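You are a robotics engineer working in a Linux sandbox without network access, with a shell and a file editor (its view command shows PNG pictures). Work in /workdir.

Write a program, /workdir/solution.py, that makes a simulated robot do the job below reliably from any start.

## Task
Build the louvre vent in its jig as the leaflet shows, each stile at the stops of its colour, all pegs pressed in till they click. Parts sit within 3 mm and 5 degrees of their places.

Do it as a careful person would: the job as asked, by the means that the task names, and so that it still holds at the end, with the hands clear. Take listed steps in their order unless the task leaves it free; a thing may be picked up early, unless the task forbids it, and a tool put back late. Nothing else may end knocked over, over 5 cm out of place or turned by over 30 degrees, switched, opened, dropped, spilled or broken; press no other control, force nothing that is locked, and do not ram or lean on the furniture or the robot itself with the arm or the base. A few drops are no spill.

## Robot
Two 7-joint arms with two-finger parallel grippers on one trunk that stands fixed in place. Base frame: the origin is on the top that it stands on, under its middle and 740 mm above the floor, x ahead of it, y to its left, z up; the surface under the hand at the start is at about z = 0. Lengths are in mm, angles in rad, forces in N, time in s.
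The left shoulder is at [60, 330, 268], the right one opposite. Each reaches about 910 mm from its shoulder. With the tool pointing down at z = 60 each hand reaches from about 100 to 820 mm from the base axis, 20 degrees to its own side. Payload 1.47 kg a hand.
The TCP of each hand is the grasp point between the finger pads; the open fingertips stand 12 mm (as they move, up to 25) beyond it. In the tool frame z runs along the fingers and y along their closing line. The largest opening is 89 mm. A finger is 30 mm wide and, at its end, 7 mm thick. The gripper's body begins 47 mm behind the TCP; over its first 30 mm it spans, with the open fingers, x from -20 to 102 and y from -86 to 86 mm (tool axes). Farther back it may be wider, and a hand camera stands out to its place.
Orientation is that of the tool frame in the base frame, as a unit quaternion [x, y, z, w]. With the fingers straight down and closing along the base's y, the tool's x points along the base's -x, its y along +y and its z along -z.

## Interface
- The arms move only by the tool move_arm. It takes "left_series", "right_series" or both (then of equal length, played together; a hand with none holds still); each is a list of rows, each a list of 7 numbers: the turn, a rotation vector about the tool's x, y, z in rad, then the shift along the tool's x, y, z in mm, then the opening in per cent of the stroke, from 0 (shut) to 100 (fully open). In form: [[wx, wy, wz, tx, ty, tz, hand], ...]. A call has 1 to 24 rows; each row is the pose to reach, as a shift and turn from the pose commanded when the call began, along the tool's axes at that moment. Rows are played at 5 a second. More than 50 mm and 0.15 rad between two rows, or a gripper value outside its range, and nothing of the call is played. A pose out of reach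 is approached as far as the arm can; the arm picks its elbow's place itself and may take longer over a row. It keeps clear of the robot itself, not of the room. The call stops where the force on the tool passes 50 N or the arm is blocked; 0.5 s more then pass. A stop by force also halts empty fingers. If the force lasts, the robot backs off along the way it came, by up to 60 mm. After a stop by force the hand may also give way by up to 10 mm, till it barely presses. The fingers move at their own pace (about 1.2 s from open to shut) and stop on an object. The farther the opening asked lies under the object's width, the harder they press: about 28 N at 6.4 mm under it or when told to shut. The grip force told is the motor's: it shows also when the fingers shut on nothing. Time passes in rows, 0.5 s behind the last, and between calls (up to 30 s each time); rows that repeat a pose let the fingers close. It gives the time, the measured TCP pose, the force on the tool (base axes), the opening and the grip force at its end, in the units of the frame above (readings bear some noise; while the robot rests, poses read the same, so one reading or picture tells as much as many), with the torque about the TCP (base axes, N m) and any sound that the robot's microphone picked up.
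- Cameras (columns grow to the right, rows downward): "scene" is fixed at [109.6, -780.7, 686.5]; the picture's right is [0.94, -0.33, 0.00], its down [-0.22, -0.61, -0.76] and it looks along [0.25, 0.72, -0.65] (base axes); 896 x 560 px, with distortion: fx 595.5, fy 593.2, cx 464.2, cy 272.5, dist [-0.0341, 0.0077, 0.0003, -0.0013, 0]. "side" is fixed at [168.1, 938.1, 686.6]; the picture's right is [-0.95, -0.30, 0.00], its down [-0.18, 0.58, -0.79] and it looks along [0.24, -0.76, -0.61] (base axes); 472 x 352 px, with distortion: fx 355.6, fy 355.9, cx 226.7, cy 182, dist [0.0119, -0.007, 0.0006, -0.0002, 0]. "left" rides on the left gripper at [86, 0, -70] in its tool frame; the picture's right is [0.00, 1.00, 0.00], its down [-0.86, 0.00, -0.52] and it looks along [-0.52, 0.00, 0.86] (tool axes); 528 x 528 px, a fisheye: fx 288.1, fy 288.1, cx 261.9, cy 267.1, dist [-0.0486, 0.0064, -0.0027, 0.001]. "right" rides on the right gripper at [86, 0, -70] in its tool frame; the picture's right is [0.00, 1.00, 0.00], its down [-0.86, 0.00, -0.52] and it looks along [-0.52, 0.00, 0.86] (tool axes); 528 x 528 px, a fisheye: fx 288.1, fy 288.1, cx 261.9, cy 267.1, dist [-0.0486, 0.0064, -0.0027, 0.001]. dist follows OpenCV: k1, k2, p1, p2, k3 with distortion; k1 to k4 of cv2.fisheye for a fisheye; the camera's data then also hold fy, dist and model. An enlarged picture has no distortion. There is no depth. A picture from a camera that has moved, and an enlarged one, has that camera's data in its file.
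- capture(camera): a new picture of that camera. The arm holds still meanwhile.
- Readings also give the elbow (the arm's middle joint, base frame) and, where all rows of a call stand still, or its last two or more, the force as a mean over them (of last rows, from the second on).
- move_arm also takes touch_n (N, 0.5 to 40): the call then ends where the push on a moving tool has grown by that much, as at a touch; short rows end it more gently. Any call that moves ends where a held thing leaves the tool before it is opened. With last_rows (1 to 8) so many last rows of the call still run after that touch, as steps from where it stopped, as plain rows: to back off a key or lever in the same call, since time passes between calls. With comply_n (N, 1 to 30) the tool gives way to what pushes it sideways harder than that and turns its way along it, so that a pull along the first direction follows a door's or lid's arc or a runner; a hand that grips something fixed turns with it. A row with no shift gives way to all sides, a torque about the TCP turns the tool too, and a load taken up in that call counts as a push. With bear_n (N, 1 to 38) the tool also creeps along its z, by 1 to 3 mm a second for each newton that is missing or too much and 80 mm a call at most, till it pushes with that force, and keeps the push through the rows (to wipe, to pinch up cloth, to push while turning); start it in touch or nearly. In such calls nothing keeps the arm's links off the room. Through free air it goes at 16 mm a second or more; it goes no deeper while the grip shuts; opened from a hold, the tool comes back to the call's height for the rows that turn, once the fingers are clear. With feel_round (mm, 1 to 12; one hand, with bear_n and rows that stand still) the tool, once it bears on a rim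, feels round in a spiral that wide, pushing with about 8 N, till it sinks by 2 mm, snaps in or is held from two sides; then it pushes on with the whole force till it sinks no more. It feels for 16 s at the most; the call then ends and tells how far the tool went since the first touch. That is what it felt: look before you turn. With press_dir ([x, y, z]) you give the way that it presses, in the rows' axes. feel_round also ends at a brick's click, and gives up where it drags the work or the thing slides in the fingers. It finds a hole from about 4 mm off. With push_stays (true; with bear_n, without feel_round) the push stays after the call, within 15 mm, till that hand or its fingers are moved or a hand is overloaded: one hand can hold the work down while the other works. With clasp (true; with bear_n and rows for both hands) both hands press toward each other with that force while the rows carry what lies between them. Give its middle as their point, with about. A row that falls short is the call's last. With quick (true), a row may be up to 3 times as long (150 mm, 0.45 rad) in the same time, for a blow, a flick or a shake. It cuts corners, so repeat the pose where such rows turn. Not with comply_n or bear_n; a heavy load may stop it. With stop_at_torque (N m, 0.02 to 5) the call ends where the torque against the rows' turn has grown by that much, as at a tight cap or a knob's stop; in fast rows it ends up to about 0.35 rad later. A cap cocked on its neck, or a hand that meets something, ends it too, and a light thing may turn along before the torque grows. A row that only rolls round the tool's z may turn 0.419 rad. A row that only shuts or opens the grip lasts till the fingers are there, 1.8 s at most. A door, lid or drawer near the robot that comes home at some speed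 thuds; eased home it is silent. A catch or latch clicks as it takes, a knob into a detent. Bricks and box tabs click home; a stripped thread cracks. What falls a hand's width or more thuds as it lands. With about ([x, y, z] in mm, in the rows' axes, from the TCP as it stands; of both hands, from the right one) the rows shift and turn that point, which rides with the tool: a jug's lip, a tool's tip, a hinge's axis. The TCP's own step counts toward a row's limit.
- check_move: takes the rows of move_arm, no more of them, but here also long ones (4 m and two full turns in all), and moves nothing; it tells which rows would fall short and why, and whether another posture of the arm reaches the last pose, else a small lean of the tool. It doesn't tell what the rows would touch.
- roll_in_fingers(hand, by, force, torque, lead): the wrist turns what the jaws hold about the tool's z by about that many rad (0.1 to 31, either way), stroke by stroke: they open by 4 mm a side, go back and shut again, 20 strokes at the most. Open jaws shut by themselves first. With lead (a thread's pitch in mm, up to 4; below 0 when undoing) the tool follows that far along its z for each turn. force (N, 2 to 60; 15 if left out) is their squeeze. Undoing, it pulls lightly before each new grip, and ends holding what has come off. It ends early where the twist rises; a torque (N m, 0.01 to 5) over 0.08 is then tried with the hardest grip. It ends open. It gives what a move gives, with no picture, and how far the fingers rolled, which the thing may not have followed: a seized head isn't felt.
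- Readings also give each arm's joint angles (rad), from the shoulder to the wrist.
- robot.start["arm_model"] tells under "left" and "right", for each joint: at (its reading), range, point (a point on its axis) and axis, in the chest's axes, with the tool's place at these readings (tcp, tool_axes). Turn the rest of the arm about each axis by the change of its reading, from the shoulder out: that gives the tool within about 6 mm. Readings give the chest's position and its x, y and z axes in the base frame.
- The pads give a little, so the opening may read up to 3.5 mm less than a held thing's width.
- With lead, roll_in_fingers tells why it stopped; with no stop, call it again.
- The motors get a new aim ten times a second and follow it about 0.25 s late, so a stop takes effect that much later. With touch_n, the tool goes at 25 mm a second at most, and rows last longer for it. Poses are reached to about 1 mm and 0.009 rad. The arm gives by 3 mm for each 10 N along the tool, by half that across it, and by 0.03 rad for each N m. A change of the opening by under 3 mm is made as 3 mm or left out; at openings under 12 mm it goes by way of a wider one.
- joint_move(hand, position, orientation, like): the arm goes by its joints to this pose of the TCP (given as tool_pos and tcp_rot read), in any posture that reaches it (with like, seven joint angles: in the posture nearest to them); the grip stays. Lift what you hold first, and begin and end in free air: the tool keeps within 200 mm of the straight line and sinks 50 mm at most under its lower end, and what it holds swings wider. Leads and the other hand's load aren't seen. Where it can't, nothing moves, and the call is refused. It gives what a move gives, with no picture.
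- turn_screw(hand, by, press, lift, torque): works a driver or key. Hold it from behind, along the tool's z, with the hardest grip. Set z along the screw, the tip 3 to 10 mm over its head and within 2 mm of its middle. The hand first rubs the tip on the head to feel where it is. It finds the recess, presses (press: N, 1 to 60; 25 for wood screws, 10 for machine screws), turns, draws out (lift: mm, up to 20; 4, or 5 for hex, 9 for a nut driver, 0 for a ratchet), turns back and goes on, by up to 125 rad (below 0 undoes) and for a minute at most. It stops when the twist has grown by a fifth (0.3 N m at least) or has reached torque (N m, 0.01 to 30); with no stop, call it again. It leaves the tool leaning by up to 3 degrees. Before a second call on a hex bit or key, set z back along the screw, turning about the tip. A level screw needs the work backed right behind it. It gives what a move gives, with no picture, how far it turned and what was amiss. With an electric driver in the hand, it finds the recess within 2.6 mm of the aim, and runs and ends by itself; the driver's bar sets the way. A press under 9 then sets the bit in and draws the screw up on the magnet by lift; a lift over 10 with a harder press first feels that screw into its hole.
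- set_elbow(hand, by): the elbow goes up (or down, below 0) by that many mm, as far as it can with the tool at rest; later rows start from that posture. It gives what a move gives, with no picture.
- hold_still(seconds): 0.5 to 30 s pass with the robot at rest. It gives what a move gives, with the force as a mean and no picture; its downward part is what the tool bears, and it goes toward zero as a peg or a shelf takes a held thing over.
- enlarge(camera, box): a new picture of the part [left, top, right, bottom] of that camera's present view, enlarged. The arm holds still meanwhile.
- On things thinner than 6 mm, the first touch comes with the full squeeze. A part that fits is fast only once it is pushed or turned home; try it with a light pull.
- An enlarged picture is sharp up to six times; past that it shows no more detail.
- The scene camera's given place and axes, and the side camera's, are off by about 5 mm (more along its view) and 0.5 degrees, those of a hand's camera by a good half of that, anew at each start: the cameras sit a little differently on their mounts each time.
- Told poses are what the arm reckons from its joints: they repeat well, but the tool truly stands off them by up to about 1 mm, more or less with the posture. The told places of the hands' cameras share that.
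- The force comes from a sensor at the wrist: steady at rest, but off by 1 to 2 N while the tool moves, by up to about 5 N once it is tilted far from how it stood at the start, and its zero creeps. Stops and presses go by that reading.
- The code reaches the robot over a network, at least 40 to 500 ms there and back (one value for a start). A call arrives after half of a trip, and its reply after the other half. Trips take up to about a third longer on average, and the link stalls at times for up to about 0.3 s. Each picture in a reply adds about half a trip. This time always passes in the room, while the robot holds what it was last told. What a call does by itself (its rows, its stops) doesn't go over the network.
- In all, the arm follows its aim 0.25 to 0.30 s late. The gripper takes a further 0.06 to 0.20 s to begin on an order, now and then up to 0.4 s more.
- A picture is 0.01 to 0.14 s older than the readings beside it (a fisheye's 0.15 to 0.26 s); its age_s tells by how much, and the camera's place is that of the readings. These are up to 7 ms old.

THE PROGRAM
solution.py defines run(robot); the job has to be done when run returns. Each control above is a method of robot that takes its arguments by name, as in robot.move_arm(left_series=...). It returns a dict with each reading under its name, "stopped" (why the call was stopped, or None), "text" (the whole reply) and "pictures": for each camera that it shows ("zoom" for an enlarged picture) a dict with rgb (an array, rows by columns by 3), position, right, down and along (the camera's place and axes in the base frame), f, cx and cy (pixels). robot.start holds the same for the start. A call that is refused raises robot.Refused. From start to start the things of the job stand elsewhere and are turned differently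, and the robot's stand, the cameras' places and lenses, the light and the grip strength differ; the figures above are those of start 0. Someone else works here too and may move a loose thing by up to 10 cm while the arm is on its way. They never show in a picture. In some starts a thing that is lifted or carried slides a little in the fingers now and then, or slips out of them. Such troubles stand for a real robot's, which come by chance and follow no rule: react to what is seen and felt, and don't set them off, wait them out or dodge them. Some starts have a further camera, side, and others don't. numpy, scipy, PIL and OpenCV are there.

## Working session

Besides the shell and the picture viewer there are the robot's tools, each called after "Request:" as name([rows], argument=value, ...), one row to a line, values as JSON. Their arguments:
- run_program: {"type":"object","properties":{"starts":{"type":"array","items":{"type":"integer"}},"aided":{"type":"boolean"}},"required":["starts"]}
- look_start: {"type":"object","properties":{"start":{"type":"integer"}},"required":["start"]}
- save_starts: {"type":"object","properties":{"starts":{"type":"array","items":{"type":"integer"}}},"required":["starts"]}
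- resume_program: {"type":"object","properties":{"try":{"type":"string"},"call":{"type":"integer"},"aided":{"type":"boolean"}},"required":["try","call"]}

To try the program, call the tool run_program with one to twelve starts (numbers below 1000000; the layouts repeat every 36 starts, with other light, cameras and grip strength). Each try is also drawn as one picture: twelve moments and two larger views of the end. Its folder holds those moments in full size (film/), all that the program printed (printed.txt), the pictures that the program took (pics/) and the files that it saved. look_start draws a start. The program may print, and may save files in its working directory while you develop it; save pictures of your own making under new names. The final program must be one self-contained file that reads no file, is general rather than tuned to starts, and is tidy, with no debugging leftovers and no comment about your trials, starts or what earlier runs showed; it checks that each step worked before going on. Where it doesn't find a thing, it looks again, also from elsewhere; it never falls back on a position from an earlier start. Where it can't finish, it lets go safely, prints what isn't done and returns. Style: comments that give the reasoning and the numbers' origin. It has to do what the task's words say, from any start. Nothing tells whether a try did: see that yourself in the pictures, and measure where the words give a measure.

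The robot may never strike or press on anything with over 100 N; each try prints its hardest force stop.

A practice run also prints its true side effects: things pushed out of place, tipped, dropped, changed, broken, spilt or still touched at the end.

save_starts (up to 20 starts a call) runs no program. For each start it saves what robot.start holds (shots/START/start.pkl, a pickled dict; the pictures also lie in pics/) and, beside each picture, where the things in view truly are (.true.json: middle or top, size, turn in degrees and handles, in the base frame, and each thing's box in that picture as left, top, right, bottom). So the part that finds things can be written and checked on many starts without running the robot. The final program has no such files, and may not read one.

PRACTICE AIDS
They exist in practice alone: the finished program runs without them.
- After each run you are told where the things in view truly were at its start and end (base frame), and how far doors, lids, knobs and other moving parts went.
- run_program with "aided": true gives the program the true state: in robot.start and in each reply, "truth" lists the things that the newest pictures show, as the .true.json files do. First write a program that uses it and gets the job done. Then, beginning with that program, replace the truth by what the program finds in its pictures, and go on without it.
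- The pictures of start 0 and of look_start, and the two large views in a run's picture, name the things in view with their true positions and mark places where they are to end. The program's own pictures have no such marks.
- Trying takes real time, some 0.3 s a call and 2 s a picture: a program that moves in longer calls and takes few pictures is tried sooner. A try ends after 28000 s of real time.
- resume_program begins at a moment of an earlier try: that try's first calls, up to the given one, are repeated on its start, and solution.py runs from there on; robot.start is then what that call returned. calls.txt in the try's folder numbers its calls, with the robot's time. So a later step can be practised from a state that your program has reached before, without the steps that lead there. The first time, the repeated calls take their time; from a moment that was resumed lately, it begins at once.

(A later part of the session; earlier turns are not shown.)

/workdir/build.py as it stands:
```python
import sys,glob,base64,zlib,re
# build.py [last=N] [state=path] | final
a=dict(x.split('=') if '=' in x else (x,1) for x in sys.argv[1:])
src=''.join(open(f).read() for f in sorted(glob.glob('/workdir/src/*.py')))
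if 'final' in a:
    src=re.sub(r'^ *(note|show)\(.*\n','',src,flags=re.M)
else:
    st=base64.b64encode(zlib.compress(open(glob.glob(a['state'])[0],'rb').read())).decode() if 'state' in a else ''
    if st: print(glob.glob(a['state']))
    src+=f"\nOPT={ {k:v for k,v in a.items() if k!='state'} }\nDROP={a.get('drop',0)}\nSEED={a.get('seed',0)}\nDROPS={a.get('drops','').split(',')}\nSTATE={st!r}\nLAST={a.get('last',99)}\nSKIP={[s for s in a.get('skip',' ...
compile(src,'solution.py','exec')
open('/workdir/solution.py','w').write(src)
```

```bash
cd /workdir && python3 build.py state='runs/053_start97/lost29_826*' && sed -n '/===== 29/,+30p' runs/053_start97/notes.txt | grep -v cand | cut -c1-170; sed -n '1,60p' runs/054_start92/notes.txt | grep -v "cand\|true-est" | cut -c1-170
```

```text
['runs/053_start97/lost29_826.pkl']
[803] ===== 29 button peg 1500s
[807] still cover bead 0.76 <[-0.  -0.   0.1] [-0.2  0.1 -0. ]> <[-0.  -0.  -0.1] [-0.3 -0.3 -0. ]>
[807]       true-est still [ 0.9 -1.4 -1.4]
[809] take <[ -0.5 149.    0.1] [-18.   -0.1  46.7]> (np.float64(16.0), np.float64(26.0), 0.0, 0)
[814] confirm button peg left 0.71 <[ 0.1 -0.   0.8] [0.2 0.4 0.6]>
[814]       true-est take [-0.2 -0.8 -0.3]
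[816] confirm button peg left 0.70 <[0.  0.5 0. ] [-0.2 -0.2  0.5]>
[816]       true-est take [-0.2 -0.3 -0.4]
[821] !! button peg: the button peg slipped out of the fingers
[826] still cover bead 0.86 <[-0.  -0.   0.1] [-0.6  0.3 -0. ]> <[-0.  -0.   0.1] [-0.2  0.1 -0. ]>
[826]       true-est still [ 0.8 -1.6 -0.7]
[831] close [159.67  -5.98   5.85] 0.76
[831]       true-est close [ 0.6 -1.7  0.3]
[833] take <[  0.1 114.4  -0. ] [-36.2   0.   26.9]> (0, 0, 4.5, 0)
[836] confirm button peg left 0.59 <[-0.2 -1.   0. ] [-0.1  0.1  0.5]>
[836]       true-est take [ 1.  -2.  -0.2]
[838] drag [-10.47  25.97   0.  ] <[-0.1 -0.2 -0.1] [-28.5  -0.5  -0.4]> [-0.7 -1.2  3.5]
[839] !! button peg: the button peg had to be drawn into the open
[843] still cover bead 0.87 <[-0.  -0.   0.1] [-0.6  0.2 -0. ]> <[-0.  -0.   0.1] [-0.6  0.3 -0. ]>
[843]       true-est still [ 0.7 -1.2 -0.9]
[610] ===== 23 button peg 0s
[614] still cover bead 0.75 <[0.  0.  0.1] [ 1.1  1.2 -0. ]> <[-0.   0.   0.1] [1.3 1.3 0. ]>
[620] close [-210.63 -219.71   20.54] 0.64
[622] take <[-0.1 -0.1 45. ] [ 17.7 -17.7  -5. ]> (0, 0, 0, 0)
[625] confirm button peg right 0.55 <[-0. -0. -0.] [-1.   0.1  0.1]>
[627] !! button peg: the button peg had to be tipped over
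[634] still cover bead 0.72 <[0.  0.  0.1] [-0.2  1.2  0. ]> <[0.  0.  0.1] [ 1.1  1.2 -0. ]>
[641] close [-239.26 -241.51    6.16] 0.67
[643] take <[  0.6 148.3  -0.2] [-18.2   0.1  46.5]> (np.float64(16.0), np.float64(26.0), 0.0, 0)
[647] confirm button peg right 0.70 <[-0.8 -0.9 -0. ] [ 1.1  0.2 -1.2]>
[649] confirm button peg right 0.66 <[-0.1  0.6 -0. ] [-0.6  0.1  0.6]>
[653] !! button peg: the button peg slipped out of the fingers
[659] still cover bead 0.72 <[0.  0.  0.1] [-0.2  1.2  0. ]> <[0.  0.  0.1] [-0.2  1.2  0. ]>
[664] close [-192.76  -78.46    4.87] 0.80
[666] take <[-0.1 68.9  0.2] [-23.5  -0.1  22.4]> (np.float64(16.0), np.float64(26.0), 2.2, 2)
[672] confirm button peg right 0.58 <[ 0.1 -2.1  0. ] [-0.8 -0.1  0.9]>
[674] confirm button peg right 0.62 <[ 0.  0. -0.] [0.4 0.  0.5]>
[685] take <[ -0.3 149.1   0.1] [-17.9  -0.1  46.8]> (np.float64(16.0), np.float64(26.0), 0.0, 0)
[690] confirm button peg right 0.68 <[ 1.2  0.5 -0.5] [1.3 1.2 0.5]>
[692] confirm button peg right 0.69 <[0.  0.5 0. ] [-0.3  0.2  0.4]>
[700] held 0.67 <[-1.8 -0.4 -0. ] [ 0.3  1.5 -1.9]>
[700] holder 0.76 <[ 0. -0.  0.] [0. 0. 0.]>
[702] in 18.98 <[-0.4 -0.1  0.2] [ 0.7  0.  -1.5]> [-1.4 -1.4 -0.8] [-0.56 -0.28  0.  ]
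[705] in 18.98 <[ 0.2  0.1 -0.3] [  3.1  -0.1 -20.2]> [-2.  -1.5  2.5] [-2.81 -0.05 -1.52]
[709] ===== 24 button peg 165s
```

Request:
resume_program(try="053_start97", call=826, aided=true)

```text
start 97: the program ran to its end; ended at 1479 s after 143 calls; force stops 0; side effects: none; picture: runs/055_start97/film.png
truly, at the start (base frame, mm): red-marked stile middle [265.0, -128.0, 20.0], turned 3.0 degrees; lapped rail middle [301.0, -317.0, 20.0], turned -102.0 degrees; cover bead middle [271.0, 478.0, 6.0], turned 12.0 degrees; blue-marked stile middle [308.0, -200.0, 20.0], turned -2.0 degrees; lapped rail middle [323.0, -422.0, 20.0], turned -76.0 degrees; cover bead middle [234.0, 616.0, 6.0], turned -179.0 degrees; louvre slat middle [301.0, 393.0, 30.0], turned 59.0 degrees; louvre slat middle [292.0, 364.0, 30.0], turned 59.0 degrees; louvre slat middle [283.0, 336.0, 30.0], turned 59.0 degrees; louvre slat middle [275.0, 307.0, 30.0], turned 59.0 degrees; louvre slat middle [266.0, 278.0, 30.0], turned 59.0 degrees; corner peg middle [425.0, 390.0, 35.0], turned -91.0 degrees; button peg middle [434.0, 522.0, 6.0], turned 69.0 degrees; corner peg middle [425.0, 356.0, 35.0], turned -91.0 degrees; button peg middle [527.0, 451.0, 6.0], turned -80.0 degrees; corner peg middle [424.0, 322.0, 35.0], turned -91.0 degrees
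truly, at the end (base frame, mm): red-marked stile middle [224.0, 65.0, 32.0], turned -90.0 degrees; lapped rail middle [315.0, -52.0, 32.0], turned -90.0 degrees; cover bead middle [224.0, 65.0, 58.0], turned -90.0 degrees; blue-marked stile middle [406.0, 65.0, 32.0], turned -90.0 degrees; lapped rail middle [315.0, 182.0, 32.0], turned -90.0 degrees; cover bead middle [407.0, 65.0, 58.0], turned 90.0 degrees; louvre slat middle [314.0, -7.0, 33.0], turned 90.0 degrees; louvre slat middle [316.0, 29.0, 33.0], turned 90.0 degrees; louvre slat middle [316.0, 65.0, 33.0], turned 90.0 degrees; louvre slat middle [314.0, 101.0, 33.0], turned 90.0 degrees; louvre slat middle [314.0, 137.0, 33.0], turned 90.0 degrees; corner peg middle [406.0, 182.0, 43.0], turned -120.0 degrees; button peg middle [406.0, 10.0, 57.0], turned -94.0 degrees; corner peg middle [224.0, 182.0, 43.0], turned -121.0 degrees; button peg middle [406.0, 118.0, 57.0], turned -78.0 degrees; corner peg middle [406.0, -52.0, 43.0], turned -149.0 degrees
[843] button peg: the button peg had to be drawn into the open
[859] button peg: the button peg did not come between the fingers
[876] button peg: the button peg had to be drawn into the open
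[893] button peg: the button peg had to be drawn into the open
[969] end 30 button peg 355s cpu 106s
```

```bash
cd /workdir && cp -r src src_055 && python3 build.py drop=0.6 drops=button seed=1 && sed -n 1,40p build.py
```

```text
import sys,glob,base64,zlib,re
# build.py [last=N] [state=path] | final
a=dict(x.split('=') if '=' in x else (x,1) for x in sys.argv[1:])
src=''.join(open(f).read() for f in sorted(glob.glob('/workdir/src/*.py')))
if 'final' in a:
    src=re.sub(r'^ *(note|show)\(.*\n','',src,flags=re.M)
else:
    st=base64.b64encode(zlib.compress(open(glob.glob(a['state'])[0],'rb').read())).decode() if 'state' in a else ''
    if st: print(glob.glob(a['state']))
    src+=f"\nOPT={ {k:v for k,v in a.items() if k!='state'} }\nDROP={a.get('drop',0)}\nSEED={a.get('seed',0)}\nDROPS={a.get('drops','').split(',')}\nSTATE={st!r}\nLAST={a.get('last',99)}\nSKIP={[s for s in a.get('skip','').split(',') if s]}\n"+open('/workdir/dev/wrap.py').read()
compile(src,'solution.py','exec')
open('/workdir/solution.py','w').write(src)
```

Request:
run_program(starts=[104,105,106,107,108,109,110,111,112,113,114,115], aided=true)

```text
start 104: the program ran to its end; ended at 1198 s after 893 calls; force stops 0; side effects: none; picture: runs/056_start104/film.png
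truly, at the start (base frame, mm): red-marked stile middle [304.0, -183.0, 20.0], turned -177.0 degrees; lapped rail middle [355.0, -369.0, 20.0], turned -105.0 degrees; cover bead middle [345.0, 405.0, 6.0], turned 0.0 degrees; blue-marked stile middle [431.0, -270.0, 20.0], turned -9.0 degrees; lapped rail middle [208.0, -450.0, 20.0], turned -93.0 degrees; cover bead middle [270.0, 495.0, 6.0], turned -4.0 degrees; louvre slat middle [304.0, 326.0, 30.0], turned 81.0 degrees; louvre slat middle [307.0, 296.0, 30.0], turned 81.0 degrees; louvre slat middle [309.0, 266.0, 30.0], turned 81.0 degrees; louvre slat middle [312.0, 237.0, 30.0], turned 81.0 degrees; louvre slat middle [315.0, 207.0, 30.0], turned 81.0 degrees; corner peg middle [469.0, 318.0, 35.0], turned -91.0 degrees; button peg middle [411.0, 364.0, 6.0], turned 130.0 degrees; corner peg middle [468.0, 284.0, 35.0], turned -91.0 degrees; button peg middle [485.0, 388.0, 6.0], turned 123.0 degrees; corner peg middle [468.0, 250.0, 35.0], turned -91.0 degrees
truly, at the end (base frame, mm): red-marked stile middle [274.0, 16.0, 32.0], turned -90.0 degrees; lapped rail middle [365.0, -102.0, 32.0], turned -90.0 degrees; cover bead middle [274.0, 15.0, 58.0], turned -90.0 degrees; blue-marked stile middle [456.0, 15.0, 32.0], turned -90.0 degrees; lapped rail middle [365.0, 133.0, 32.0], turned 90.0 degrees; cover bead middle [456.0, 15.0, 58.0], turned -90.0 degrees; louvre slat middle [366.0, -57.0, 33.0], turned 90.0 degrees; louvre slat middle [366.0, -21.0, 33.0], turned 90.0 degrees; louvre slat middle [366.0, 15.0, 33.0], turned 90.0 degrees; louvre slat middle [365.0, 51.0, 33.0], turned 90.0 degrees; louvre slat middle [365.0, 87.0, 33.0], turned 90.0 degrees; corner peg middle [456.0, 132.0,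 43.0], turned -121.0 degrees; button peg middle [274.0, -38.0, 57.0], turned -9.0 degrees; corner peg middle [274.0, 133.0, 43.0], turned -149.0 degrees; button peg middle [456.0, -39.0, 57.0], turned -164.0 degrees; corner peg middle [456.0, -102.0, 43.0], turned -150.0 degrees
[149] blue stile: the blue stile did not come between the fingers
[752] button peg: the button peg did not click
[893] end 30 button peg 1562s cpu 157s

start 105: the program ran to its end; ended at 1241 s after 982 calls; force stops 1, the hardest at 50 N; side effects: none; picture: runs/056_start105/film.png
truly, at the start (base frame, mm): red-marked stile middle [331.0, -174.0, 20.0], turned 2.0 degrees; lapped rail middle [405.0, -302.0, 20.0], turned -88.0 degrees; cover bead middle [345.0, 405.0, 6.0], turned 0.0 degrees; blue-marked stile middle [373.0, -241.0, 20.0], turned 0.0 degrees; lapped rail middle [440.0, -409.0, 20.0], turned -64.0 degrees; cover bead middle [371.0, 520.0, 6.0], turned 25.0 degrees; louvre slat middle [316.0, 350.0, 30.0], turned 83.0 degrees; louvre slat middle [320.0, 320.0, 30.0], turned 83.0 degrees; louvre slat middle [324.0, 290.0, 30.0], turned 83.0 degrees; louvre slat middle [328.0, 260.0, 30.0], turned 83.0 degrees; louvre slat middle [332.0, 231.0, 30.0], turned 83.0 degrees; corner peg middle [472.0, 331.0, 35.0], turned -90.0 degrees; button peg middle [441.0, 317.0, 6.0], turned -22.0 degrees; corner peg middle [472.0, 297.0, 35.0], turned -90.0 degrees; button peg middle [584.0, 207.0, 6.0], turned -22.0 degrees; corner peg middle [472.0, 263.0, 35.0], turned -90.0 degrees
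truly, at the end (base frame, mm): red-marked stile middle [274.0, 15.0, 32.0], turned -90.0 degrees; lapped rail middle [365.0, -102.0, 32.0], turned -90.0 degrees; cover bead middle [274.0, 15.0, 58.0], turned -90.0 degrees; blue-marked stile middle [456.0, 15.0, 32.0], turned -90.0 degrees; lapped rail middle [365.0, 132.0, 32.0], turned -90.0 degrees; cover bead middle [457.0, 14.0, 58.0], turned -90.0 degrees; louvre slat middle [366.0, -57.0, 33.0], turned 90.0 degrees; louvre slat middle [365.0, -21.0, 33.0], turned 90.0 degrees; louvre slat middle [365.0, 15.0, 33.0], turned 90.0 degrees; louvre slat middle [364.0, 51.0, 33.0], turned 90.0 degrees; louvre slat middle [365.0, 87.0, 33.0], turned 90.0 degrees; corner peg middle [456.0, 132.0, 43.0], turned -120.0 degrees; button peg middle [274.0, 69.0, 57.0], turned -51.0 degrees; corner peg middle [274.0, 132.0, 43.0], turned -148.0 degrees; button peg middle [274.0, -39.0, 57.0], turned -73.0 degrees; corner peg middle [456.0, -102.0, 43.0], turned -150.0 degrees
[306] slat 4: the slat is not where it was seen
[742] button peg: the button peg slipped out of the fingers
[804] button peg: the button peg slipped out of the fingers
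[859] button peg: the button peg slipped out of the fingers
[959] button peg: it found no way there; nothing moved
[966] Traceback (most recent call last):
  File "solution.py", line 2712, in run
    (job.attempt(name, step) if hasattr(job, 'attempt') else step())
     ~~~~~~~~~~~^^^^^^^^^^^^
  File "solution.py", line 2519, in attempt
    self.unload()
    ~~~~~~~~~~~^^
  File "solution.py", line 2127, in unload
    raise Stuck(f"there is no room to lay the {thing.shape.name} down")
<run_path>.Stuck: there is no room to lay the button peg down

[982] end 29 button peg 1640s cpu 171s

start 106: the program ran to its end; ended at 1803 s after 1063 calls; force stops 0; side effects: none; picture: runs/056_start106/film.png
truly, at the start (base frame, mm): red-marked stile middle [384.0, -181.0, 20.0], turned 2.0 degrees; lapped rail middle [355.0, -321.0, 20.0], turned -90.0 degrees; cover bead middle [414.0, 431.0, 6.0], turned 20.0 degrees; blue-marked stile middle [429.0, -262.0, 20.0], turned -5.0 degrees; lapped rail middle [492.0, -380.0, 20.0], turned 97.0 degrees; cover bead middle [470.0, 570.0, 6.0], turned 175.0 degrees; louvre slat middle [243.0, 338.0, 30.0], turned 87.0 degrees; louvre slat middle [249.0, 308.0, 30.0], turned 87.0 degrees; louvre slat middle [255.0, 279.0, 30.0], turned 87.0 degrees; louvre slat middle [261.0, 249.0, 30.0], turned 87.0 degrees; louvre slat middle [267.0, 220.0, 30.0], turned 87.0 degrees; corner peg middle [482.0, 344.0, 35.0], turned -91.0 degrees; button peg middle [376.0, 284.0, 6.0], turned -38.0 degrees; corner peg middle [481.0, 310.0, 35.0], turned -91.0 degrees; button peg middle [424.0, 242.0, 6.0], turned -60.0 degrees; corner peg middle [481.0, 276.0, 35.0], turned -91.0 degrees
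truly, at the end (base frame, mm): red-marked stile middle [274.0, 16.0, 32.0], turned -90.0 degrees; lapped rail middle [365.0, -102.0, 32.0], turned -90.0 degrees; cover bead middle [274.0, 15.0, 58.0], turned -90.0 degrees; blue-marked stile middle [456.0, 15.0, 32.0], turned -90.0 degrees; lapped rail middle [365.0, 132.0, 32.0], turned 90.0 degrees; cover bead middle [456.0, 15.0, 58.0], turned 90.0 degrees; louvre slat middle [366.0, -57.0, 33.0], turned 90.0 degrees; louvre slat middle [364.0, -21.0, 33.0], turned 90.0 degrees; louvre slat middle [365.0, 15.0, 33.0], turned 90.0 degrees; louvre slat middle [366.0, 51.0, 33.0], turned 90.0 degrees; louvre slat middle [365.0, 87.0, 33.0], turned 90.0 degrees; corner peg middle [456.0, 132.0, 43.0], turned -120.0 degrees; button peg middle [456.0, -39.0, 57.0], turned 112.0 degrees; corner peg middle [274.0, 133.0, 43.0], turned -148.0 degrees; button peg middle [274.0, -38.0, 57.0], turned -40.0 degrees; corner peg middle [456.0, -102.0, 43.0], turned -150.0 degrees
[675] button peg: the button peg slipped out of the fingers
[732] button peg: it found no way there; nothing moved
[828] button peg: the button peg slipped out of the fingers
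[903] button peg: the button peg slipped out of the fingers
[1004] button peg: the button peg slipped out of the fingers
[1063] end 30 button peg 2129s cpu 186s

start 107: the program ran to its end; ended at 1431 s after 881 calls; force stops 0; side effects: none; picture: runs/056_start107/film.png
truly, at the start (base frame, mm): red-marked stile middle [228.0, -162.0, 20.0], turned -13.0 degrees; lapped rail middle [347.0, -326.0, 20.0], turned -98.0 degrees; cover bead middle [334.0, 445.0, 6.0], turned 6.0 degrees; blue-marked stile middle [376.0, -252.0, 20.0], turned 4.0 degrees; lapped rail middle [255.0, -457.0, 20.0], turned 106.0 degrees; cover bead middle [181.0, 556.0, 6.0], turned 23.0 degrees; louvre slat middle [283.0, 327.0, 30.0], turned 70.0 degrees; louvre slat middle [280.0, 297.0, 30.0], turned 70.0 degrees; louvre slat middle [277.0, 267.0, 30.0], turned 70.0 degrees; louvre slat middle [274.0, 237.0, 30.0], turned 70.0 degrees; louvre slat middle [271.0, 207.0, 30.0], turned 70.0 degrees; corner peg middle [478.0, 312.0, 35.0], turned -89.0 degrees; button peg middle [591.0, 240.0, 7.0], turned 108.0 degrees; corner peg middle [478.0, 278.0, 35.0], turned -89.0 degrees; button peg middle [595.0, 350.0, 6.0], turned 0.0 degrees; corner peg middle [479.0, 244.0, 35.0], turned -89.0 degrees
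truly, at the end (base frame, mm): red-marked stile middle [274.0, 15.0, 32.0], turned -90.0 degrees; lapped rail middle [365.0, -102.0, 32.0], turned -90.0 degrees; cover bead middle [274.0, 15.0, 58.0], turned -90.0 degrees; blue-marked stile middle [456.0, 16.0, 32.0], turned -90.0 degrees; lapped rail middle [364.0, 132.0, 32.0], turned -90.0 degrees; cover bead middle [455.0, 16.0, 58.0], turned -90.0 degrees; louvre slat middle [366.0, -57.0, 33.0], turned 90.0 degrees; louvre slat middle [365.0, -21.0, 33.0], turned 90.0 degrees; louvre slat middle [365.0, 15.0, 33.0], turned 90.0 degrees; louvre slat middle [365.0, 51.0, 33.0], turned 90.0 degrees; louvre slat middle [365.0, 87.0, 33.0], turned 90.0 degrees; corner peg middle [455.0, 133.0, 43.0], turned -121.0 degrees; button peg middle [455.0, 70.0, 57.0], turned 0.0 degrees; corner peg middle [274.0, 132.0, 43.0], turned -150.0 degrees; button peg middle [456.0, -38.0, 57.0], turned -161.0 degrees; corner peg middle [456.0, -101.0, 43.0], turned -151.0 degrees
[719] button peg: the button peg slipped out of the fingers
[792] button peg: the button peg slipped out of the fingers
[818] button peg: the button peg slipped out of the fingers
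[881] end 30 button peg 1720s cpu 131s

start 108: the program ran to its end; ended at 1419 s after 932 calls; force stops 1, the hardest at 50 N; side effects: none; picture: runs/056_start108/film.png
truly, at the start (base frame, mm): red-marked stile middle [383.0, -179.0, 20.0], turned -3.0 degrees; lapped rail middle [411.0, -323.0, 20.0], turned 90.0 degrees; cover bead middle [335.0, 402.0, 6.0], turned -4.0 degrees; blue-marked stile middle [339.0, -241.0, 20.0], turned 4.0 degrees; lapped rail middle [366.0, -413.0, 20.0], turned 77.0 degrees; cover bead middle [335.0, 534.0, 6.0], turned -151.0 degrees; louvre slat middle [242.0, 328.0, 30.0], turned 93.0 degrees; louvre slat middle [251.0, 300.0, 30.0], turned 93.0 degrees; louvre slat middle [261.0, 271.0, 30.0], turned 93.0 degrees; louvre slat middle [270.0, 242.0, 30.0], turned 93.0 degrees; louvre slat middle [279.0, 214.0, 30.0], turned 93.0 degrees; corner peg middle [472.0, 331.0, 35.0], turned -90.0 degrees; button peg middle [597.0, 386.0, 6.0], turned -50.0 degrees; corner peg middle [472.0, 297.0, 35.0], turned -90.0 degrees; button peg middle [421.0, 280.0, 6.0], turned 124.0 degrees; corner peg middle [472.0, 263.0, 35.0], turned -90.0 degrees
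truly, at the end (base frame, mm): red-marked stile middle [274.0, 15.0, 32.0], turned -90.0 degrees; lapped rail middle [365.0, -102.0, 32.0], turned 90.0 degrees; cover bead middle [274.0, 15.0, 58.0], turned -90.0 degrees; blue-marked stile middle [456.0, 15.0, 32.0], turned -90.0 degrees; lapped rail middle [365.0, 132.0, 32.0], turned 90.0 degrees; cover bead middle [456.0, 15.0, 58.0], turned 90.0 degrees; louvre slat middle [365.0, -57.0, 33.0], turned 90.0 degrees; louvre slat middle [364.0, -21.0, 33.0], turned 90.0 degrees; louvre slat middle [364.0, 15.0, 33.0], turned 90.0 degrees; louvre slat middle [366.0, 51.0, 33.0], turned 90.0 degrees; louvre slat middle [365.0, 87.0, 33.0], turned 90.0 degrees; corner peg middle [456.0, 132.0, 43.0], turned -120.0 degrees; button peg middle [456.0, -39.0, 57.0], turned 16.0 degrees; corner peg middle [274.0, 132.0, 43.0], turned -150.0 degrees; button peg middle [273.0, 69.0, 57.0], turned -56.0 degrees; corner peg middle [455.0, -102.0, 43.0], turned -149.0 degrees
[635] button peg: the button peg slipped out of the fingers
[696] button peg: the button peg slipped out of the fingers
[789] button peg: the button peg slipped out of the fingers
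[849] button peg: the button peg slipped out of the fingers
[870] button peg: the button peg was not gripped
[932] end 30 button peg 1867s cpu 180s

start 109: the program ran to its end; ended at 1843 s after 2059 calls; force stops 5, the hardest at 86 N; side effects: none; picture: runs/056_start109/film.png
truly, at the start (base frame, mm): red-marked stile middle [319.0, -197.0, 20.0], turned -4.0 degrees; lapped rail middle [286.0, -345.0, 20.0], turned 94.0 degrees; cover bead middle [503.0, 403.0, 6.0], turned -2.0 degrees; blue-marked stile middle [347.0, -257.0, 20.0], turned -1.0 degrees; lapped rail middle [408.0, -412.0, 20.0], turned -93.0 degrees; cover bead middle [271.0, 523.0, 6.0], turned -49.0 degrees; louvre slat middle [320.0, 340.0, 30.0], turned 76.0 degrees; louvre slat middle [320.0, 310.0, 30.0], turned 76.0 degrees; louvre slat middle [320.0, 280.0, 30.0], turned 76.0 degrees; louvre slat middle [320.0, 250.0, 30.0], turned 76.0 degrees; louvre slat middle [320.0, 220.0, 30.0], turned 76.0 degrees; corner peg middle [472.0, 331.0, 35.0], turned -90.0 degrees; button peg middle [661.0, 226.0, 6.0], turned -37.0 degrees; corner peg middle [472.0, 297.0, 35.0], turned -90.0 degrees; button peg middle [562.0, 325.0, 6.0], turned -41.0 degrees; corner peg middle [472.0, 263.0, 35.0], turned -90.0 degrees
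truly, at the end (base frame, mm): red-marked stile middle [274.0, 15.0, 32.0], turned -90.0 degrees; lapped rail middle [364.0, -102.0, 32.0], turned 90.0 degrees; cover bead middle [274.0, 14.0, 58.0], turned -90.0 degrees; blue-marked stile middle [456.0, 15.0, 32.0], turned -90.0 degrees; lapped rail middle [364.0, 132.0, 32.0], turned -90.0 degrees; cover bead middle [455.0, 16.0, 58.0], turned 90.0 degrees; louvre slat middle [364.0, -57.0, 33.0], turned 90.0 degrees; louvre slat middle [364.0, -21.0, 33.0], turned 90.0 degrees; louvre slat middle [364.0, 15.0, 33.0], turned 90.0 degrees; louvre slat middle [364.0, 51.0, 33.0], turned 90.0 degrees; louvre slat middle [365.0, 87.0, 33.0], turned 90.0 degrees; corner peg middle [456.0, 133.0, 43.0], turned -121.0 degrees; button peg middle [455.0, -39.0, 57.0], turned -73.0 degrees; corner peg middle [274.0, 132.0, 43.0], turned -148.0 degrees; button peg middle [456.0, 69.0, 57.0], turned -111.0 degrees; corner peg middle [456.0, -102.0, 43.0], turned -149.0 degrees
[124] red stile: the red stile slipped out of the fingers
[142] red stile: the red stile slipped out of the fingers
[171] red stile: the red stile had to be turned over
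[521] rail: the rail slipped out of the fingers
[888] button peg: the button peg slipped out of the fingers
[944] button peg: the button peg was not gripped
[969] button peg: the button peg slipped out of the fingers
[1113] button peg: the left hand fell short of its aim
[1215] button peg: the left hand fell short of its aim
[1338] button peg: the right hand fell short of its aim
[1382] button peg: the right hand was stopped on its way: stopped in row 4 (right hand): the force on the tool passed its limit at 50 N (the readings are from after the stop) (hand on the other arm); the commanded pose is now the measured one
[1385] button peg: the right hand was stopped on its way: stopped in row 4 (left hand): the force on the tool passed its limit at 86 N (the readings are from after the stop) (hand on the other arm); the commanded pose is now the measured one
[1417] button peg: the right hand fell short of its aim
[1538] button peg: the right hand was stopped on its way: stopped in row 8 (right hand): the force on the tool passed its limit at 50 N (the readings are from after the stop) (hand on the other arm); the commanded pose is now the measured one
[1583] button peg: the right hand fell short of its aim
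[1735] button peg: the left hand fell short of its aim
[1837] button peg: the left hand fell short of its aim
[1969] button peg: the right hand was stopped on its way: stopped in row 5 (right hand): the force on the tool passed its limit at 50 N (the readings are from after the stop) (hand on the other arm); the commanded pose is now the measured one
[2059] end 30 button peg 2679s cpu 462s

start 110: the program ran to its end; ended at 1406 s after 923 calls; force stops 0; side effects: none; picture: runs/056_start110/film.png
truly, at the start (base frame, mm): red-marked stile middle [330.0, -199.0, 20.0], turned 1.0 degrees; lapped rail middle [438.0, -358.0, 20.0], turned -88.0 degrees; cover bead middle [373.0, 414.0, 6.0], turned 4.0 degrees; blue-marked stile middle [308.0, -280.0, 20.0], turned -1.0 degrees; lapped rail middle [334.0, -436.0, 20.0], turned -90.0 degrees; cover bead middle [180.0, 499.0, 6.0], turned -113.0 degrees; louvre slat middle [255.0, 330.0, 30.0], turned 88.0 degrees; louvre slat middle [262.0, 301.0, 30.0], turned 88.0 degrees; louvre slat middle [269.0, 271.0, 30.0], turned 88.0 degrees; louvre slat middle [275.0, 242.0, 30.0], turned 88.0 degrees; louvre slat middle [282.0, 213.0, 30.0], turned 88.0 degrees; corner peg middle [472.0, 331.0, 35.0], turned -90.0 degrees; button peg middle [384.0, 290.0, 6.0], turned -149.0 degrees; corner peg middle [472.0, 297.0, 35.0], turned -90.0 degrees; button peg middle [575.0, 204.0, 6.0], turned -28.0 degrees; corner peg middle [472.0, 263.0, 35.0], turned -90.0 degrees
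truly, at the end (base frame, mm): red-marked stile middle [274.0, 15.0, 32.0], turned -90.0 degrees; lapped rail middle [365.0, -102.0, 32.0], turned -90.0 degrees; cover bead middle [274.0, 15.0, 58.0], turned -90.0 degrees; blue-marked stile middle [456.0, 15.0, 32.0], turned -90.0 degrees; lapped rail middle [365.0, 132.0, 32.0], turned -90.0 degrees; cover bead middle [457.0, 15.0, 58.0], turned 90.0 degrees; louvre slat middle [365.0, -57.0, 33.0], turned 90.0 degrees; louvre slat middle [366.0, -21.0, 33.0], turned 90.0 degrees; louvre slat middle [366.0, 15.0, 33.0], turned 90.0 degrees; louvre slat middle [364.0, 51.0, 33.0], turned 90.0 degrees; louvre slat middle [366.0, 87.0, 33.0], turned 90.0 degrees; corner peg middle [456.0, 132.0, 43.0], turned -120.0 degrees; button peg middle [274.0, 69.0, 57.0], turned -71.0 degrees; corner peg middle [274.0, 132.0, 43.0], turned -148.0 degrees; button peg middle [274.0, -39.0, 57.0], turned -129.0 degrees; corner peg middle [456.0, -102.0, 43.0], turned -150.0 degrees
[651] button peg: the button peg did not come between the fingers
[677] button peg: the button peg slipped out of the fingers
[745] button peg: the button peg slipped out of the fingers
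[804] button peg: the button peg slipped out of the fingers
[863] button peg: the button peg slipped out of the fingers
[923] end 30 button peg 1951s cpu 228s

start 111: the program ran to its end; ended at 1076 s after 836 calls; force stops 0; side effects: none; picture: runs/056_start111/film.png
truly, at the start (base frame, mm): red-marked stile middle [291.0, -184.0, 20.0], turned 5.0 degrees; lapped rail middle [350.0, -323.0, 20.0], turned -99.0 degrees; cover bead middle [338.0, 400.0, 6.0], turned -179.0 degrees; blue-marked stile middle [288.0, -258.0, 20.0], turned 0.0 degrees; lapped rail middle [396.0, -431.0, 20.0], turned 110.0 degrees; cover bead middle [266.0, 521.0, 6.0], turned -139.0 degrees; louvre slat middle [272.0, 333.0, 30.0], turned 69.0 degrees; louvre slat middle [268.0, 303.0, 30.0], turned 69.0 degrees; louvre slat middle [265.0, 273.0, 30.0], turned 69.0 degrees; louvre slat middle [261.0, 243.0, 30.0], turned 69.0 degrees; louvre slat middle [257.0, 213.0, 30.0], turned 69.0 degrees; corner peg middle [422.0, 331.0, 35.0], turned -90.0 degrees; button peg middle [596.0, 294.0, 6.0], turned 56.0 degrees; corner peg middle [422.0, 297.0, 35.0], turned -90.0 degrees; button peg middle [543.0, 301.0, 6.0], turned -48.0 degrees; corner peg middle [422.0, 263.0, 35.0], turned -90.0 degrees
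truly, at the end (base frame, mm): red-marked stile middle [224.0, 15.0, 32.0], turned -90.0 degrees; lapped rail middle [315.0, -102.0, 32.0], turned -90.0 degrees; cover bead middle [224.0, 15.0, 58.0], turned 90.0 degrees; blue-marked stile middle [406.0, 15.0, 32.0], turned -90.0 degrees; lapped rail middle [315.0, 132.0, 32.0], turned 90.0 degrees; cover bead middle [406.0, 15.0, 58.0], turned 90.0 degrees; louvre slat middle [315.0, -57.0, 33.0], turned 90.0 degrees; louvre slat middle [316.0, -21.0, 33.0], turned 90.0 degrees; louvre slat middle [315.0, 15.0, 33.0], turned 90.0 degrees; louvre slat middle [316.0, 51.0, 33.0], turned 90.0 degrees; louvre slat middle [315.0, 87.0, 33.0], turned 90.0 degrees; corner peg middle [406.0, 132.0, 43.0], turned -120.0 degrees; button peg middle [406.0, 69.0, 57.0], turned -107.0 degrees; corner peg middle [224.0, 132.0, 43.0], turned -150.0 degrees; button peg middle [224.0, -39.0, 57.0], turned -17.0 degrees; corner peg middle [406.0, -102.0, 43.0], turned -151.0 degrees
[626] button peg: the button peg slipped out of the fingers
[689] button peg: the button peg slipped out of the fingers
[758] button peg: the button peg slipped out of the fingers
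[836] end 30 button peg 1481s cpu 123s

start 112: the program ran to its end; ended at 3384 s after 2114 calls; force stops 1, the hardest at 50 N; side effects: none; picture: runs/056_start112/film.png
truly, at the start (base frame, mm): red-marked stile middle [336.0, -202.0, 20.0], turned 0.0 degrees; lapped rail middle [313.0, -346.0, 20.0], turned -84.0 degrees; cover bead middle [348.0, 389.0, 6.0], turned -5.0 degrees; blue-marked stile middle [422.0, -267.0, 20.0], turned -7.0 degrees; lapped rail middle [413.0, -445.0, 20.0], turned 93.0 degrees; cover bead middle [368.0, 480.0, 6.0], turned 18.0 degrees; louvre slat middle [329.0, 323.0, 30.0], turned 75.0 degrees; louvre slat middle [328.0, 293.0, 30.0], turned 75.0 degrees; louvre slat middle [328.0, 263.0, 30.0], turned 75.0 degrees; louvre slat middle [328.0, 233.0, 30.0], turned 75.0 degrees; louvre slat middle [327.0, 203.0, 30.0], turned 75.0 degrees; corner peg middle [472.0, 331.0, 35.0], turned -90.0 degrees; button peg middle [565.0, 368.0, 6.0], turned 15.0 degrees; corner peg middle [472.0, 297.0, 35.0], turned -90.0 degrees; button peg middle [537.0, 296.0, 8.0], turned 170.0 degrees; corner peg middle [472.0, 263.0, 35.0], turned -90.0 degrees
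truly, at the end (base frame, mm): red-marked stile middle [274.0, 15.0, 32.0], turned -90.0 degrees; lapped rail middle [365.0, -102.0, 32.0], turned -90.0 degrees; cover bead middle [274.0, 14.0, 58.0], turned -90.0 degrees; blue-marked stile middle [456.0, 15.0, 32.0], turned -90.0 degrees; lapped rail middle [365.0, 132.0, 32.0], turned 90.0 degrees; cover bead middle [457.0, 15.0, 58.0], turned -89.0 degrees; louvre slat middle [366.0, -57.0, 33.0], turned 90.0 degrees; louvre slat middle [365.0, -21.0, 33.0], turned 90.0 degrees; louvre slat middle [364.0, 15.0, 33.0], turned 90.0 degrees; louvre slat middle [365.0, 51.0, 33.0], turned 90.0 degrees; louvre slat middle [364.0, 87.0, 33.0], turned 90.0 degrees; corner peg middle [456.0, 132.0, 43.0], turned -120.0 degrees; button peg middle [273.0, -39.0, 57.0], turned 3.0 degrees; corner peg middle [274.0, 132.0, 43.0], turned -149.0 degrees; button peg middle [456.0, 69.0, 57.0], turned 0.0 degrees; corner peg middle [456.0, -102.0, 43.0], turned -122.0 degrees
[351] slat 5: the slat is not where it was seen
[443] rail: the rail slipped out of the fingers
[468] rail: the rail had to be turned over
[493] rail: the rail had to be turned over
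[705] cover bead: the cover bead is not fully in its seat
[794] button peg: the button peg slipped out of the fingers
[1061] button peg: the button peg is not where it was seen
[1335] button peg: the button peg is not where it was seen
[1437] button peg: the button peg is not where it was seen
[1717] button peg: the button peg slipped out of the fingers
[1833] button peg: the button peg had to be drawn into the open
[1857] button peg: the button peg slipped out of the fingers
[1902] button peg: no hand can bring the button peg to its place
[1906] button peg: no hand can bring the button peg to its place
[1924] button peg: no hand can bring the button peg to its place
[1928] button peg: no hand can bring the button peg to its place
[1946] button peg: no hand can bring the button peg to its place
[1950] button peg: no hand can bring the button peg to its place
[1967] button peg: no hand can bring the button peg to its place
[1971] button peg: no hand can bring the button peg to its place
[1989] button peg: no hand can bring the button peg to its place
[1993] button peg: no hand can bring the button peg to its place
[2012] button peg: no hand can bring the button peg to its place
[2016] button peg: no hand can bring the button peg to its place
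[2035] button peg: no hand can bring the button peg to its place
[2039] button peg: no hand can bring the button peg to its place
[2057] button peg: no hand can bring the button peg to its place
[2061] button peg: no hand can bring the button peg to its place
[2080] button peg: no hand can bring the button peg to its place
[2084] button peg: no hand can bring the button peg to its place
[2103] button peg: no hand can bring the button peg to its place
[2107] button peg: no hand can bring the button peg to its place
[2107] Traceback (most recent call last):
  File "solution.py", line 2712, in run
    (job.attempt(name, step) if hasattr(job, 'attempt') else step())
     ~~~~~~~~~~~^^^^^^^^^^^^
  File "solution.py", line 2531, in attempt
    raise Stuck("it failed twenty times")
<run_path>.Stuck: it failed twenty times

[2114] end 29 button peg 4744s cpu 1545s

start 113: the program ran to its end; ended at 1448 s after 1104 calls; force stops 1, the hardest at 50 N; side effects: none; picture: runs/056_start113/film.png
truly, at the start (base frame, mm): red-marked stile middle [413.0, -178.0, 20.0], turned 4.0 degrees; lapped rail middle [343.0, -316.0, 20.0], turned -91.0 degrees; cover bead middle [401.0, 426.0, 6.0], turned 2.0 degrees; blue-marked stile middle [408.0, -262.0, 20.0], turned -1.0 degrees; lapped rail middle [275.0, -418.0, 20.0], turned 74.0 degrees; cover bead middle [437.0, 506.0, 6.0], turned -169.0 degrees; louvre slat middle [253.0, 329.0, 30.0], turned 75.0 degrees; louvre slat middle [253.0, 299.0, 30.0], turned 75.0 degrees; louvre slat middle [253.0, 269.0, 30.0], turned 75.0 degrees; louvre slat middle [253.0, 239.0, 30.0], turned 75.0 degrees; louvre slat middle [253.0, 209.0, 30.0], turned 75.0 degrees; corner peg middle [417.0, 304.0, 35.0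], turned -88.0 degrees; button peg middle [585.0, 323.0, 6.0], turned 61.0 degrees; corner peg middle [418.0, 270.0, 35.0], turned -88.0 degrees; button peg middle [639.0, 297.0, 6.0], turned -19.0 degrees; corner peg middle [420.0, 236.0, 35.0], turned -88.0 degrees
truly, at the end (base frame, mm): red-marked stile middle [274.0, 15.0, 32.0], turned -90.0 degrees; lapped rail middle [365.0, -102.0, 32.0], turned -90.0 degrees; cover bead middle [276.0, 16.0, 58.0], turned -90.0 degrees; blue-marked stile middle [456.0, 15.0, 32.0], turned -90.0 degrees; lapped rail middle [364.0, 132.0, 32.0], turned -90.0 degrees; cover bead middle [456.0, 16.0, 58.0], turned 90.0 degrees; louvre slat middle [365.0, -57.0, 33.0], turned 90.0 degrees; louvre slat middle [365.0, -21.0, 33.0], turned 90.0 degrees; louvre slat middle [364.0, 15.0, 33.0], turned 90.0 degrees; louvre slat middle [366.0, 51.0, 33.0], turned 90.0 degrees; louvre slat middle [364.0, 87.0, 33.0], turned 90.0 degrees; corner peg middle [455.0, 132.0, 43.0], turned -120.0 degrees; button peg middle [585.0, 323.0, 6.0], turned 61.0 degrees; corner peg middle [274.0, 132.0, 43.0], turned -150.0 degrees; button peg middle [639.0, 297.0, 6.0], turned -19.0 degrees; corner peg middle [456.0, -102.0, 43.0], turned -149.0 degrees
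[613] cover bead: the cover bead did not come between the fingers
[687] button peg: the button peg slipped out of the fingers
[705] button peg: the button peg did not come between the fingers
[731] button peg: the button peg did not come between the fingers
[768] button peg: the button peg had to be drawn into the open
[802] button peg: the button peg had to be drawn into the open
[819] button peg: the button peg had to be drawn into the open
[836] button peg: the button peg had to be drawn into the open
[853] button peg: the button peg had to be drawn into the open
[870] button peg: the button peg had to be drawn into the open
[889] button peg: the button peg had to be drawn into the open
[908] button peg: the button peg had to be drawn into the open
[928] button peg: the button peg had to be drawn into the open
[949] button peg: the button peg had to be drawn into the open
[970] button peg: the button peg had to be drawn into the open
[990] button peg: the button peg had to be drawn into the open
[1012] button peg: the button peg had to be drawn into the open
[1035] button peg: the button peg had to be drawn into the open
[1057] button peg: the button peg had to be drawn into the open
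[1077] button peg: the button peg had to be drawn into the open
[1098] button peg: the button peg had to be drawn into the open
[1098] Traceback (most recent call last):
  File "solution.py", line 2712, in run
    (job.attempt(name, step) if hasattr(job, 'attempt') else step())
     ~~~~~~~~~~~^^^^^^^^^^^^
  File "solution.py", line 2531, in attempt
    raise Stuck("it failed twenty times")
<run_path>.Stuck: it failed twenty times

[1104] end 23 button peg 1804s cpu 251s

start 114: the program ran to its end; ended at 2219 s after 1273 calls; force stops 1, the hardest at 50 N; side effects: none; picture: runs/056_start114/film.png
truly, at the start (base frame, mm): red-marked stile middle [345.0, -180.0, 20.0], turned -6.0 degrees; lapped rail middle [355.0, -321.0, 20.0], turned -90.0 degrees; cover bead middle [298.0, 410.0, 6.0], turned 0.0 degrees; blue-marked stile middle [310.0, -267.0, 20.0], turned 3.0 degrees; lapped rail middle [344.0, -392.0, 20.0], turned -79.0 degrees; cover bead middle [545.0, 433.0, 6.0], turned 170.0 degrees; louvre slat middle [236.0, 333.0, 30.0], turned 100.0 degrees; louvre slat middle [248.0, 306.0, 30.0], turned 100.0 degrees; louvre slat middle [261.0, 279.0, 30.0], turned 100.0 degrees; louvre slat middle [273.0, 251.0, 30.0], turned 100.0 degrees; louvre slat middle [285.0, 224.0, 30.0], turned 100.0 degrees; corner peg middle [472.0, 331.0, 35.0], turned -90.0 degrees; button peg middle [386.0, 269.0, 6.0], turned -139.0 degrees; corner peg middle [472.0, 297.0, 35.0], turned -90.0 degrees; button peg middle [614.0, 236.0, 6.0], turned -26.0 degrees; corner peg middle [472.0, 263.0, 35.0], turned -90.0 degrees
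truly, at the end (base frame, mm): red-marked stile middle [274.0, 16.0, 32.0], turned -90.0 degrees; lapped rail middle [365.0, -102.0, 32.0], turned -90.0 degrees; cover bead middle [274.0, 15.0, 58.0], turned -90.0 degrees; blue-marked stile middle [456.0, 14.0, 32.0], turned -90.0 degrees; lapped rail middle [365.0, 132.0, 32.0], turned -90.0 degrees; cover bead middle [456.0, 14.0, 58.0], turned 90.0 degrees; louvre slat middle [366.0, -57.0, 33.0], turned 90.0 degrees; louvre slat middle [364.0, -21.0, 33.0], turned 90.0 degrees; louvre slat middle [366.0, 15.0, 33.0], turned 90.0 degrees; louvre slat middle [365.0, 51.0, 33.0], turned 90.0 degrees; louvre slat middle [365.0, 87.0, 33.0], turned 90.0 degrees; corner peg middle [456.0, 131.0, 43.0], turned -119.0 degrees; button peg middle [274.0, 70.0, 57.0], turned -73.0 degrees; corner peg middle [274.0, 133.0, 43.0], turned -150.0 degrees; button peg middle [456.0, 69.0, 57.0], turned -112.0 degrees; corner peg middle [456.0, -103.0, 43.0], turned -150.0 degrees
[676] button peg: it found no way there; nothing moved
[843] button peg: the button peg slipped out of the fingers
[860] button peg: the button peg did not come between the fingers
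[887] button peg: the button peg did not come between the fingers
[917] button peg: the button peg had to be drawn into the open
[934] button peg: the button peg had to be drawn into the open
[951] button peg: the button peg had to be drawn into the open
[969] button peg: the button peg had to be drawn into the open
[988] button peg: the button peg had to be drawn into the open
[1007] button peg: the button peg had to be drawn into the open
[1027] button peg: the button peg had to be drawn into the open
[1046] button peg: the button peg had to be drawn into the open
[1065] button peg: the button peg had to be drawn into the open
[1084] button peg: the button peg had to be drawn into the open
[1103] button peg: the button peg had to be drawn into the open
[1121] button peg: the button peg had to be drawn into the open
[1138] button peg: the button peg did not come between the fingers
[1185] button peg: the button peg did not click
[1191] button peg: the button peg is not where it was seen
[1220] button peg: the button peg slipped out of the fingers
[1273] end 30 button peg 2709s cpu 321s

start 115: the program ran to its end; ended at 1399 s after 953 calls; force stops 0; side effects: none; picture: runs/056_start115/film.png
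truly, at the start (base frame, mm): red-marked stile middle [321.0, -176.0, 20.0], turned -4.0 degrees; lapped rail middle [363.0, -305.0, 20.0], turned -85.0 degrees; cover bead middle [443.0, 410.0, 6.0], turned 0.0 degrees; blue-marked stile middle [393.0, -236.0, 20.0], turned -1.0 degrees; lapped rail middle [284.0, -416.0, 20.0], turned 69.0 degrees; cover bead middle [206.0, 409.0, 6.0], turned 174.0 degrees; louvre slat middle [251.0, 330.0, 30.0], turned 79.0 degrees; louvre slat middle [253.0, 300.0, 30.0], turned 79.0 degrees; louvre slat middle [254.0, 270.0, 30.0], turned 79.0 degrees; louvre slat middle [256.0, 240.0, 30.0], turned 79.0 degrees; louvre slat middle [257.0, 210.0, 30.0], turned 79.0 degrees; corner peg middle [435.0, 338.0, 35.0], turned -85.0 degrees; button peg middle [577.0, 350.0, 6.0], turned 130.0 degrees; corner peg middle [438.0, 304.0, 35.0], turned -85.0 degrees; button peg middle [572.0, 295.0, 6.0], turned 152.0 degrees; corner peg middle [441.0, 270.0, 35.0], turned -85.0 degrees
truly, at the end (base frame, mm): red-marked stile middle [274.0, 15.0, 32.0], turned -90.0 degrees; lapped rail middle [365.0, -102.0, 32.0], turned -90.0 degrees; cover bead middle [456.0, 15.0, 58.0], turned -90.0 degrees; blue-marked stile middle [456.0, 15.0, 32.0], turned -90.0 degrees; lapped rail middle [365.0, 132.0, 32.0], turned -90.0 degrees; cover bead middle [274.0, 15.0, 58.0], turned 90.0 degrees; louvre slat middle [366.0, -57.0, 33.0], turned 90.0 degrees; louvre slat middle [366.0, -21.0, 33.0], turned 90.0 degrees; louvre slat middle [364.0, 15.0, 33.0], turned 90.0 degrees; louvre slat middle [365.0, 51.0, 33.0], turned 90.0 degrees; louvre slat middle [366.0, 87.0, 33.0], turned 90.0 degrees; corner peg middle [456.0, 132.0, 43.0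], turned -119.0 degrees; button peg middle [456.0, 69.0, 57.0], turned -54.0 degrees; corner peg middle [274.0, 132.0, 43.0], turned -149.0 degrees; button peg middle [274.0, -39.0, 57.0], turned -13.0 degrees; corner peg middle [456.0, -102.0, 43.0], turned -151.0 degrees
[397] rail: the rail did not come between the fingers
[676] button peg: the button peg slipped out of the fingers
[806] button peg: the button peg slipped out of the fingers
[859] button peg: the button peg had to be drawn into the open
[883] button peg: the button peg slipped out of the fingers
[953] end 30 button peg 1905s cpu 264s
```

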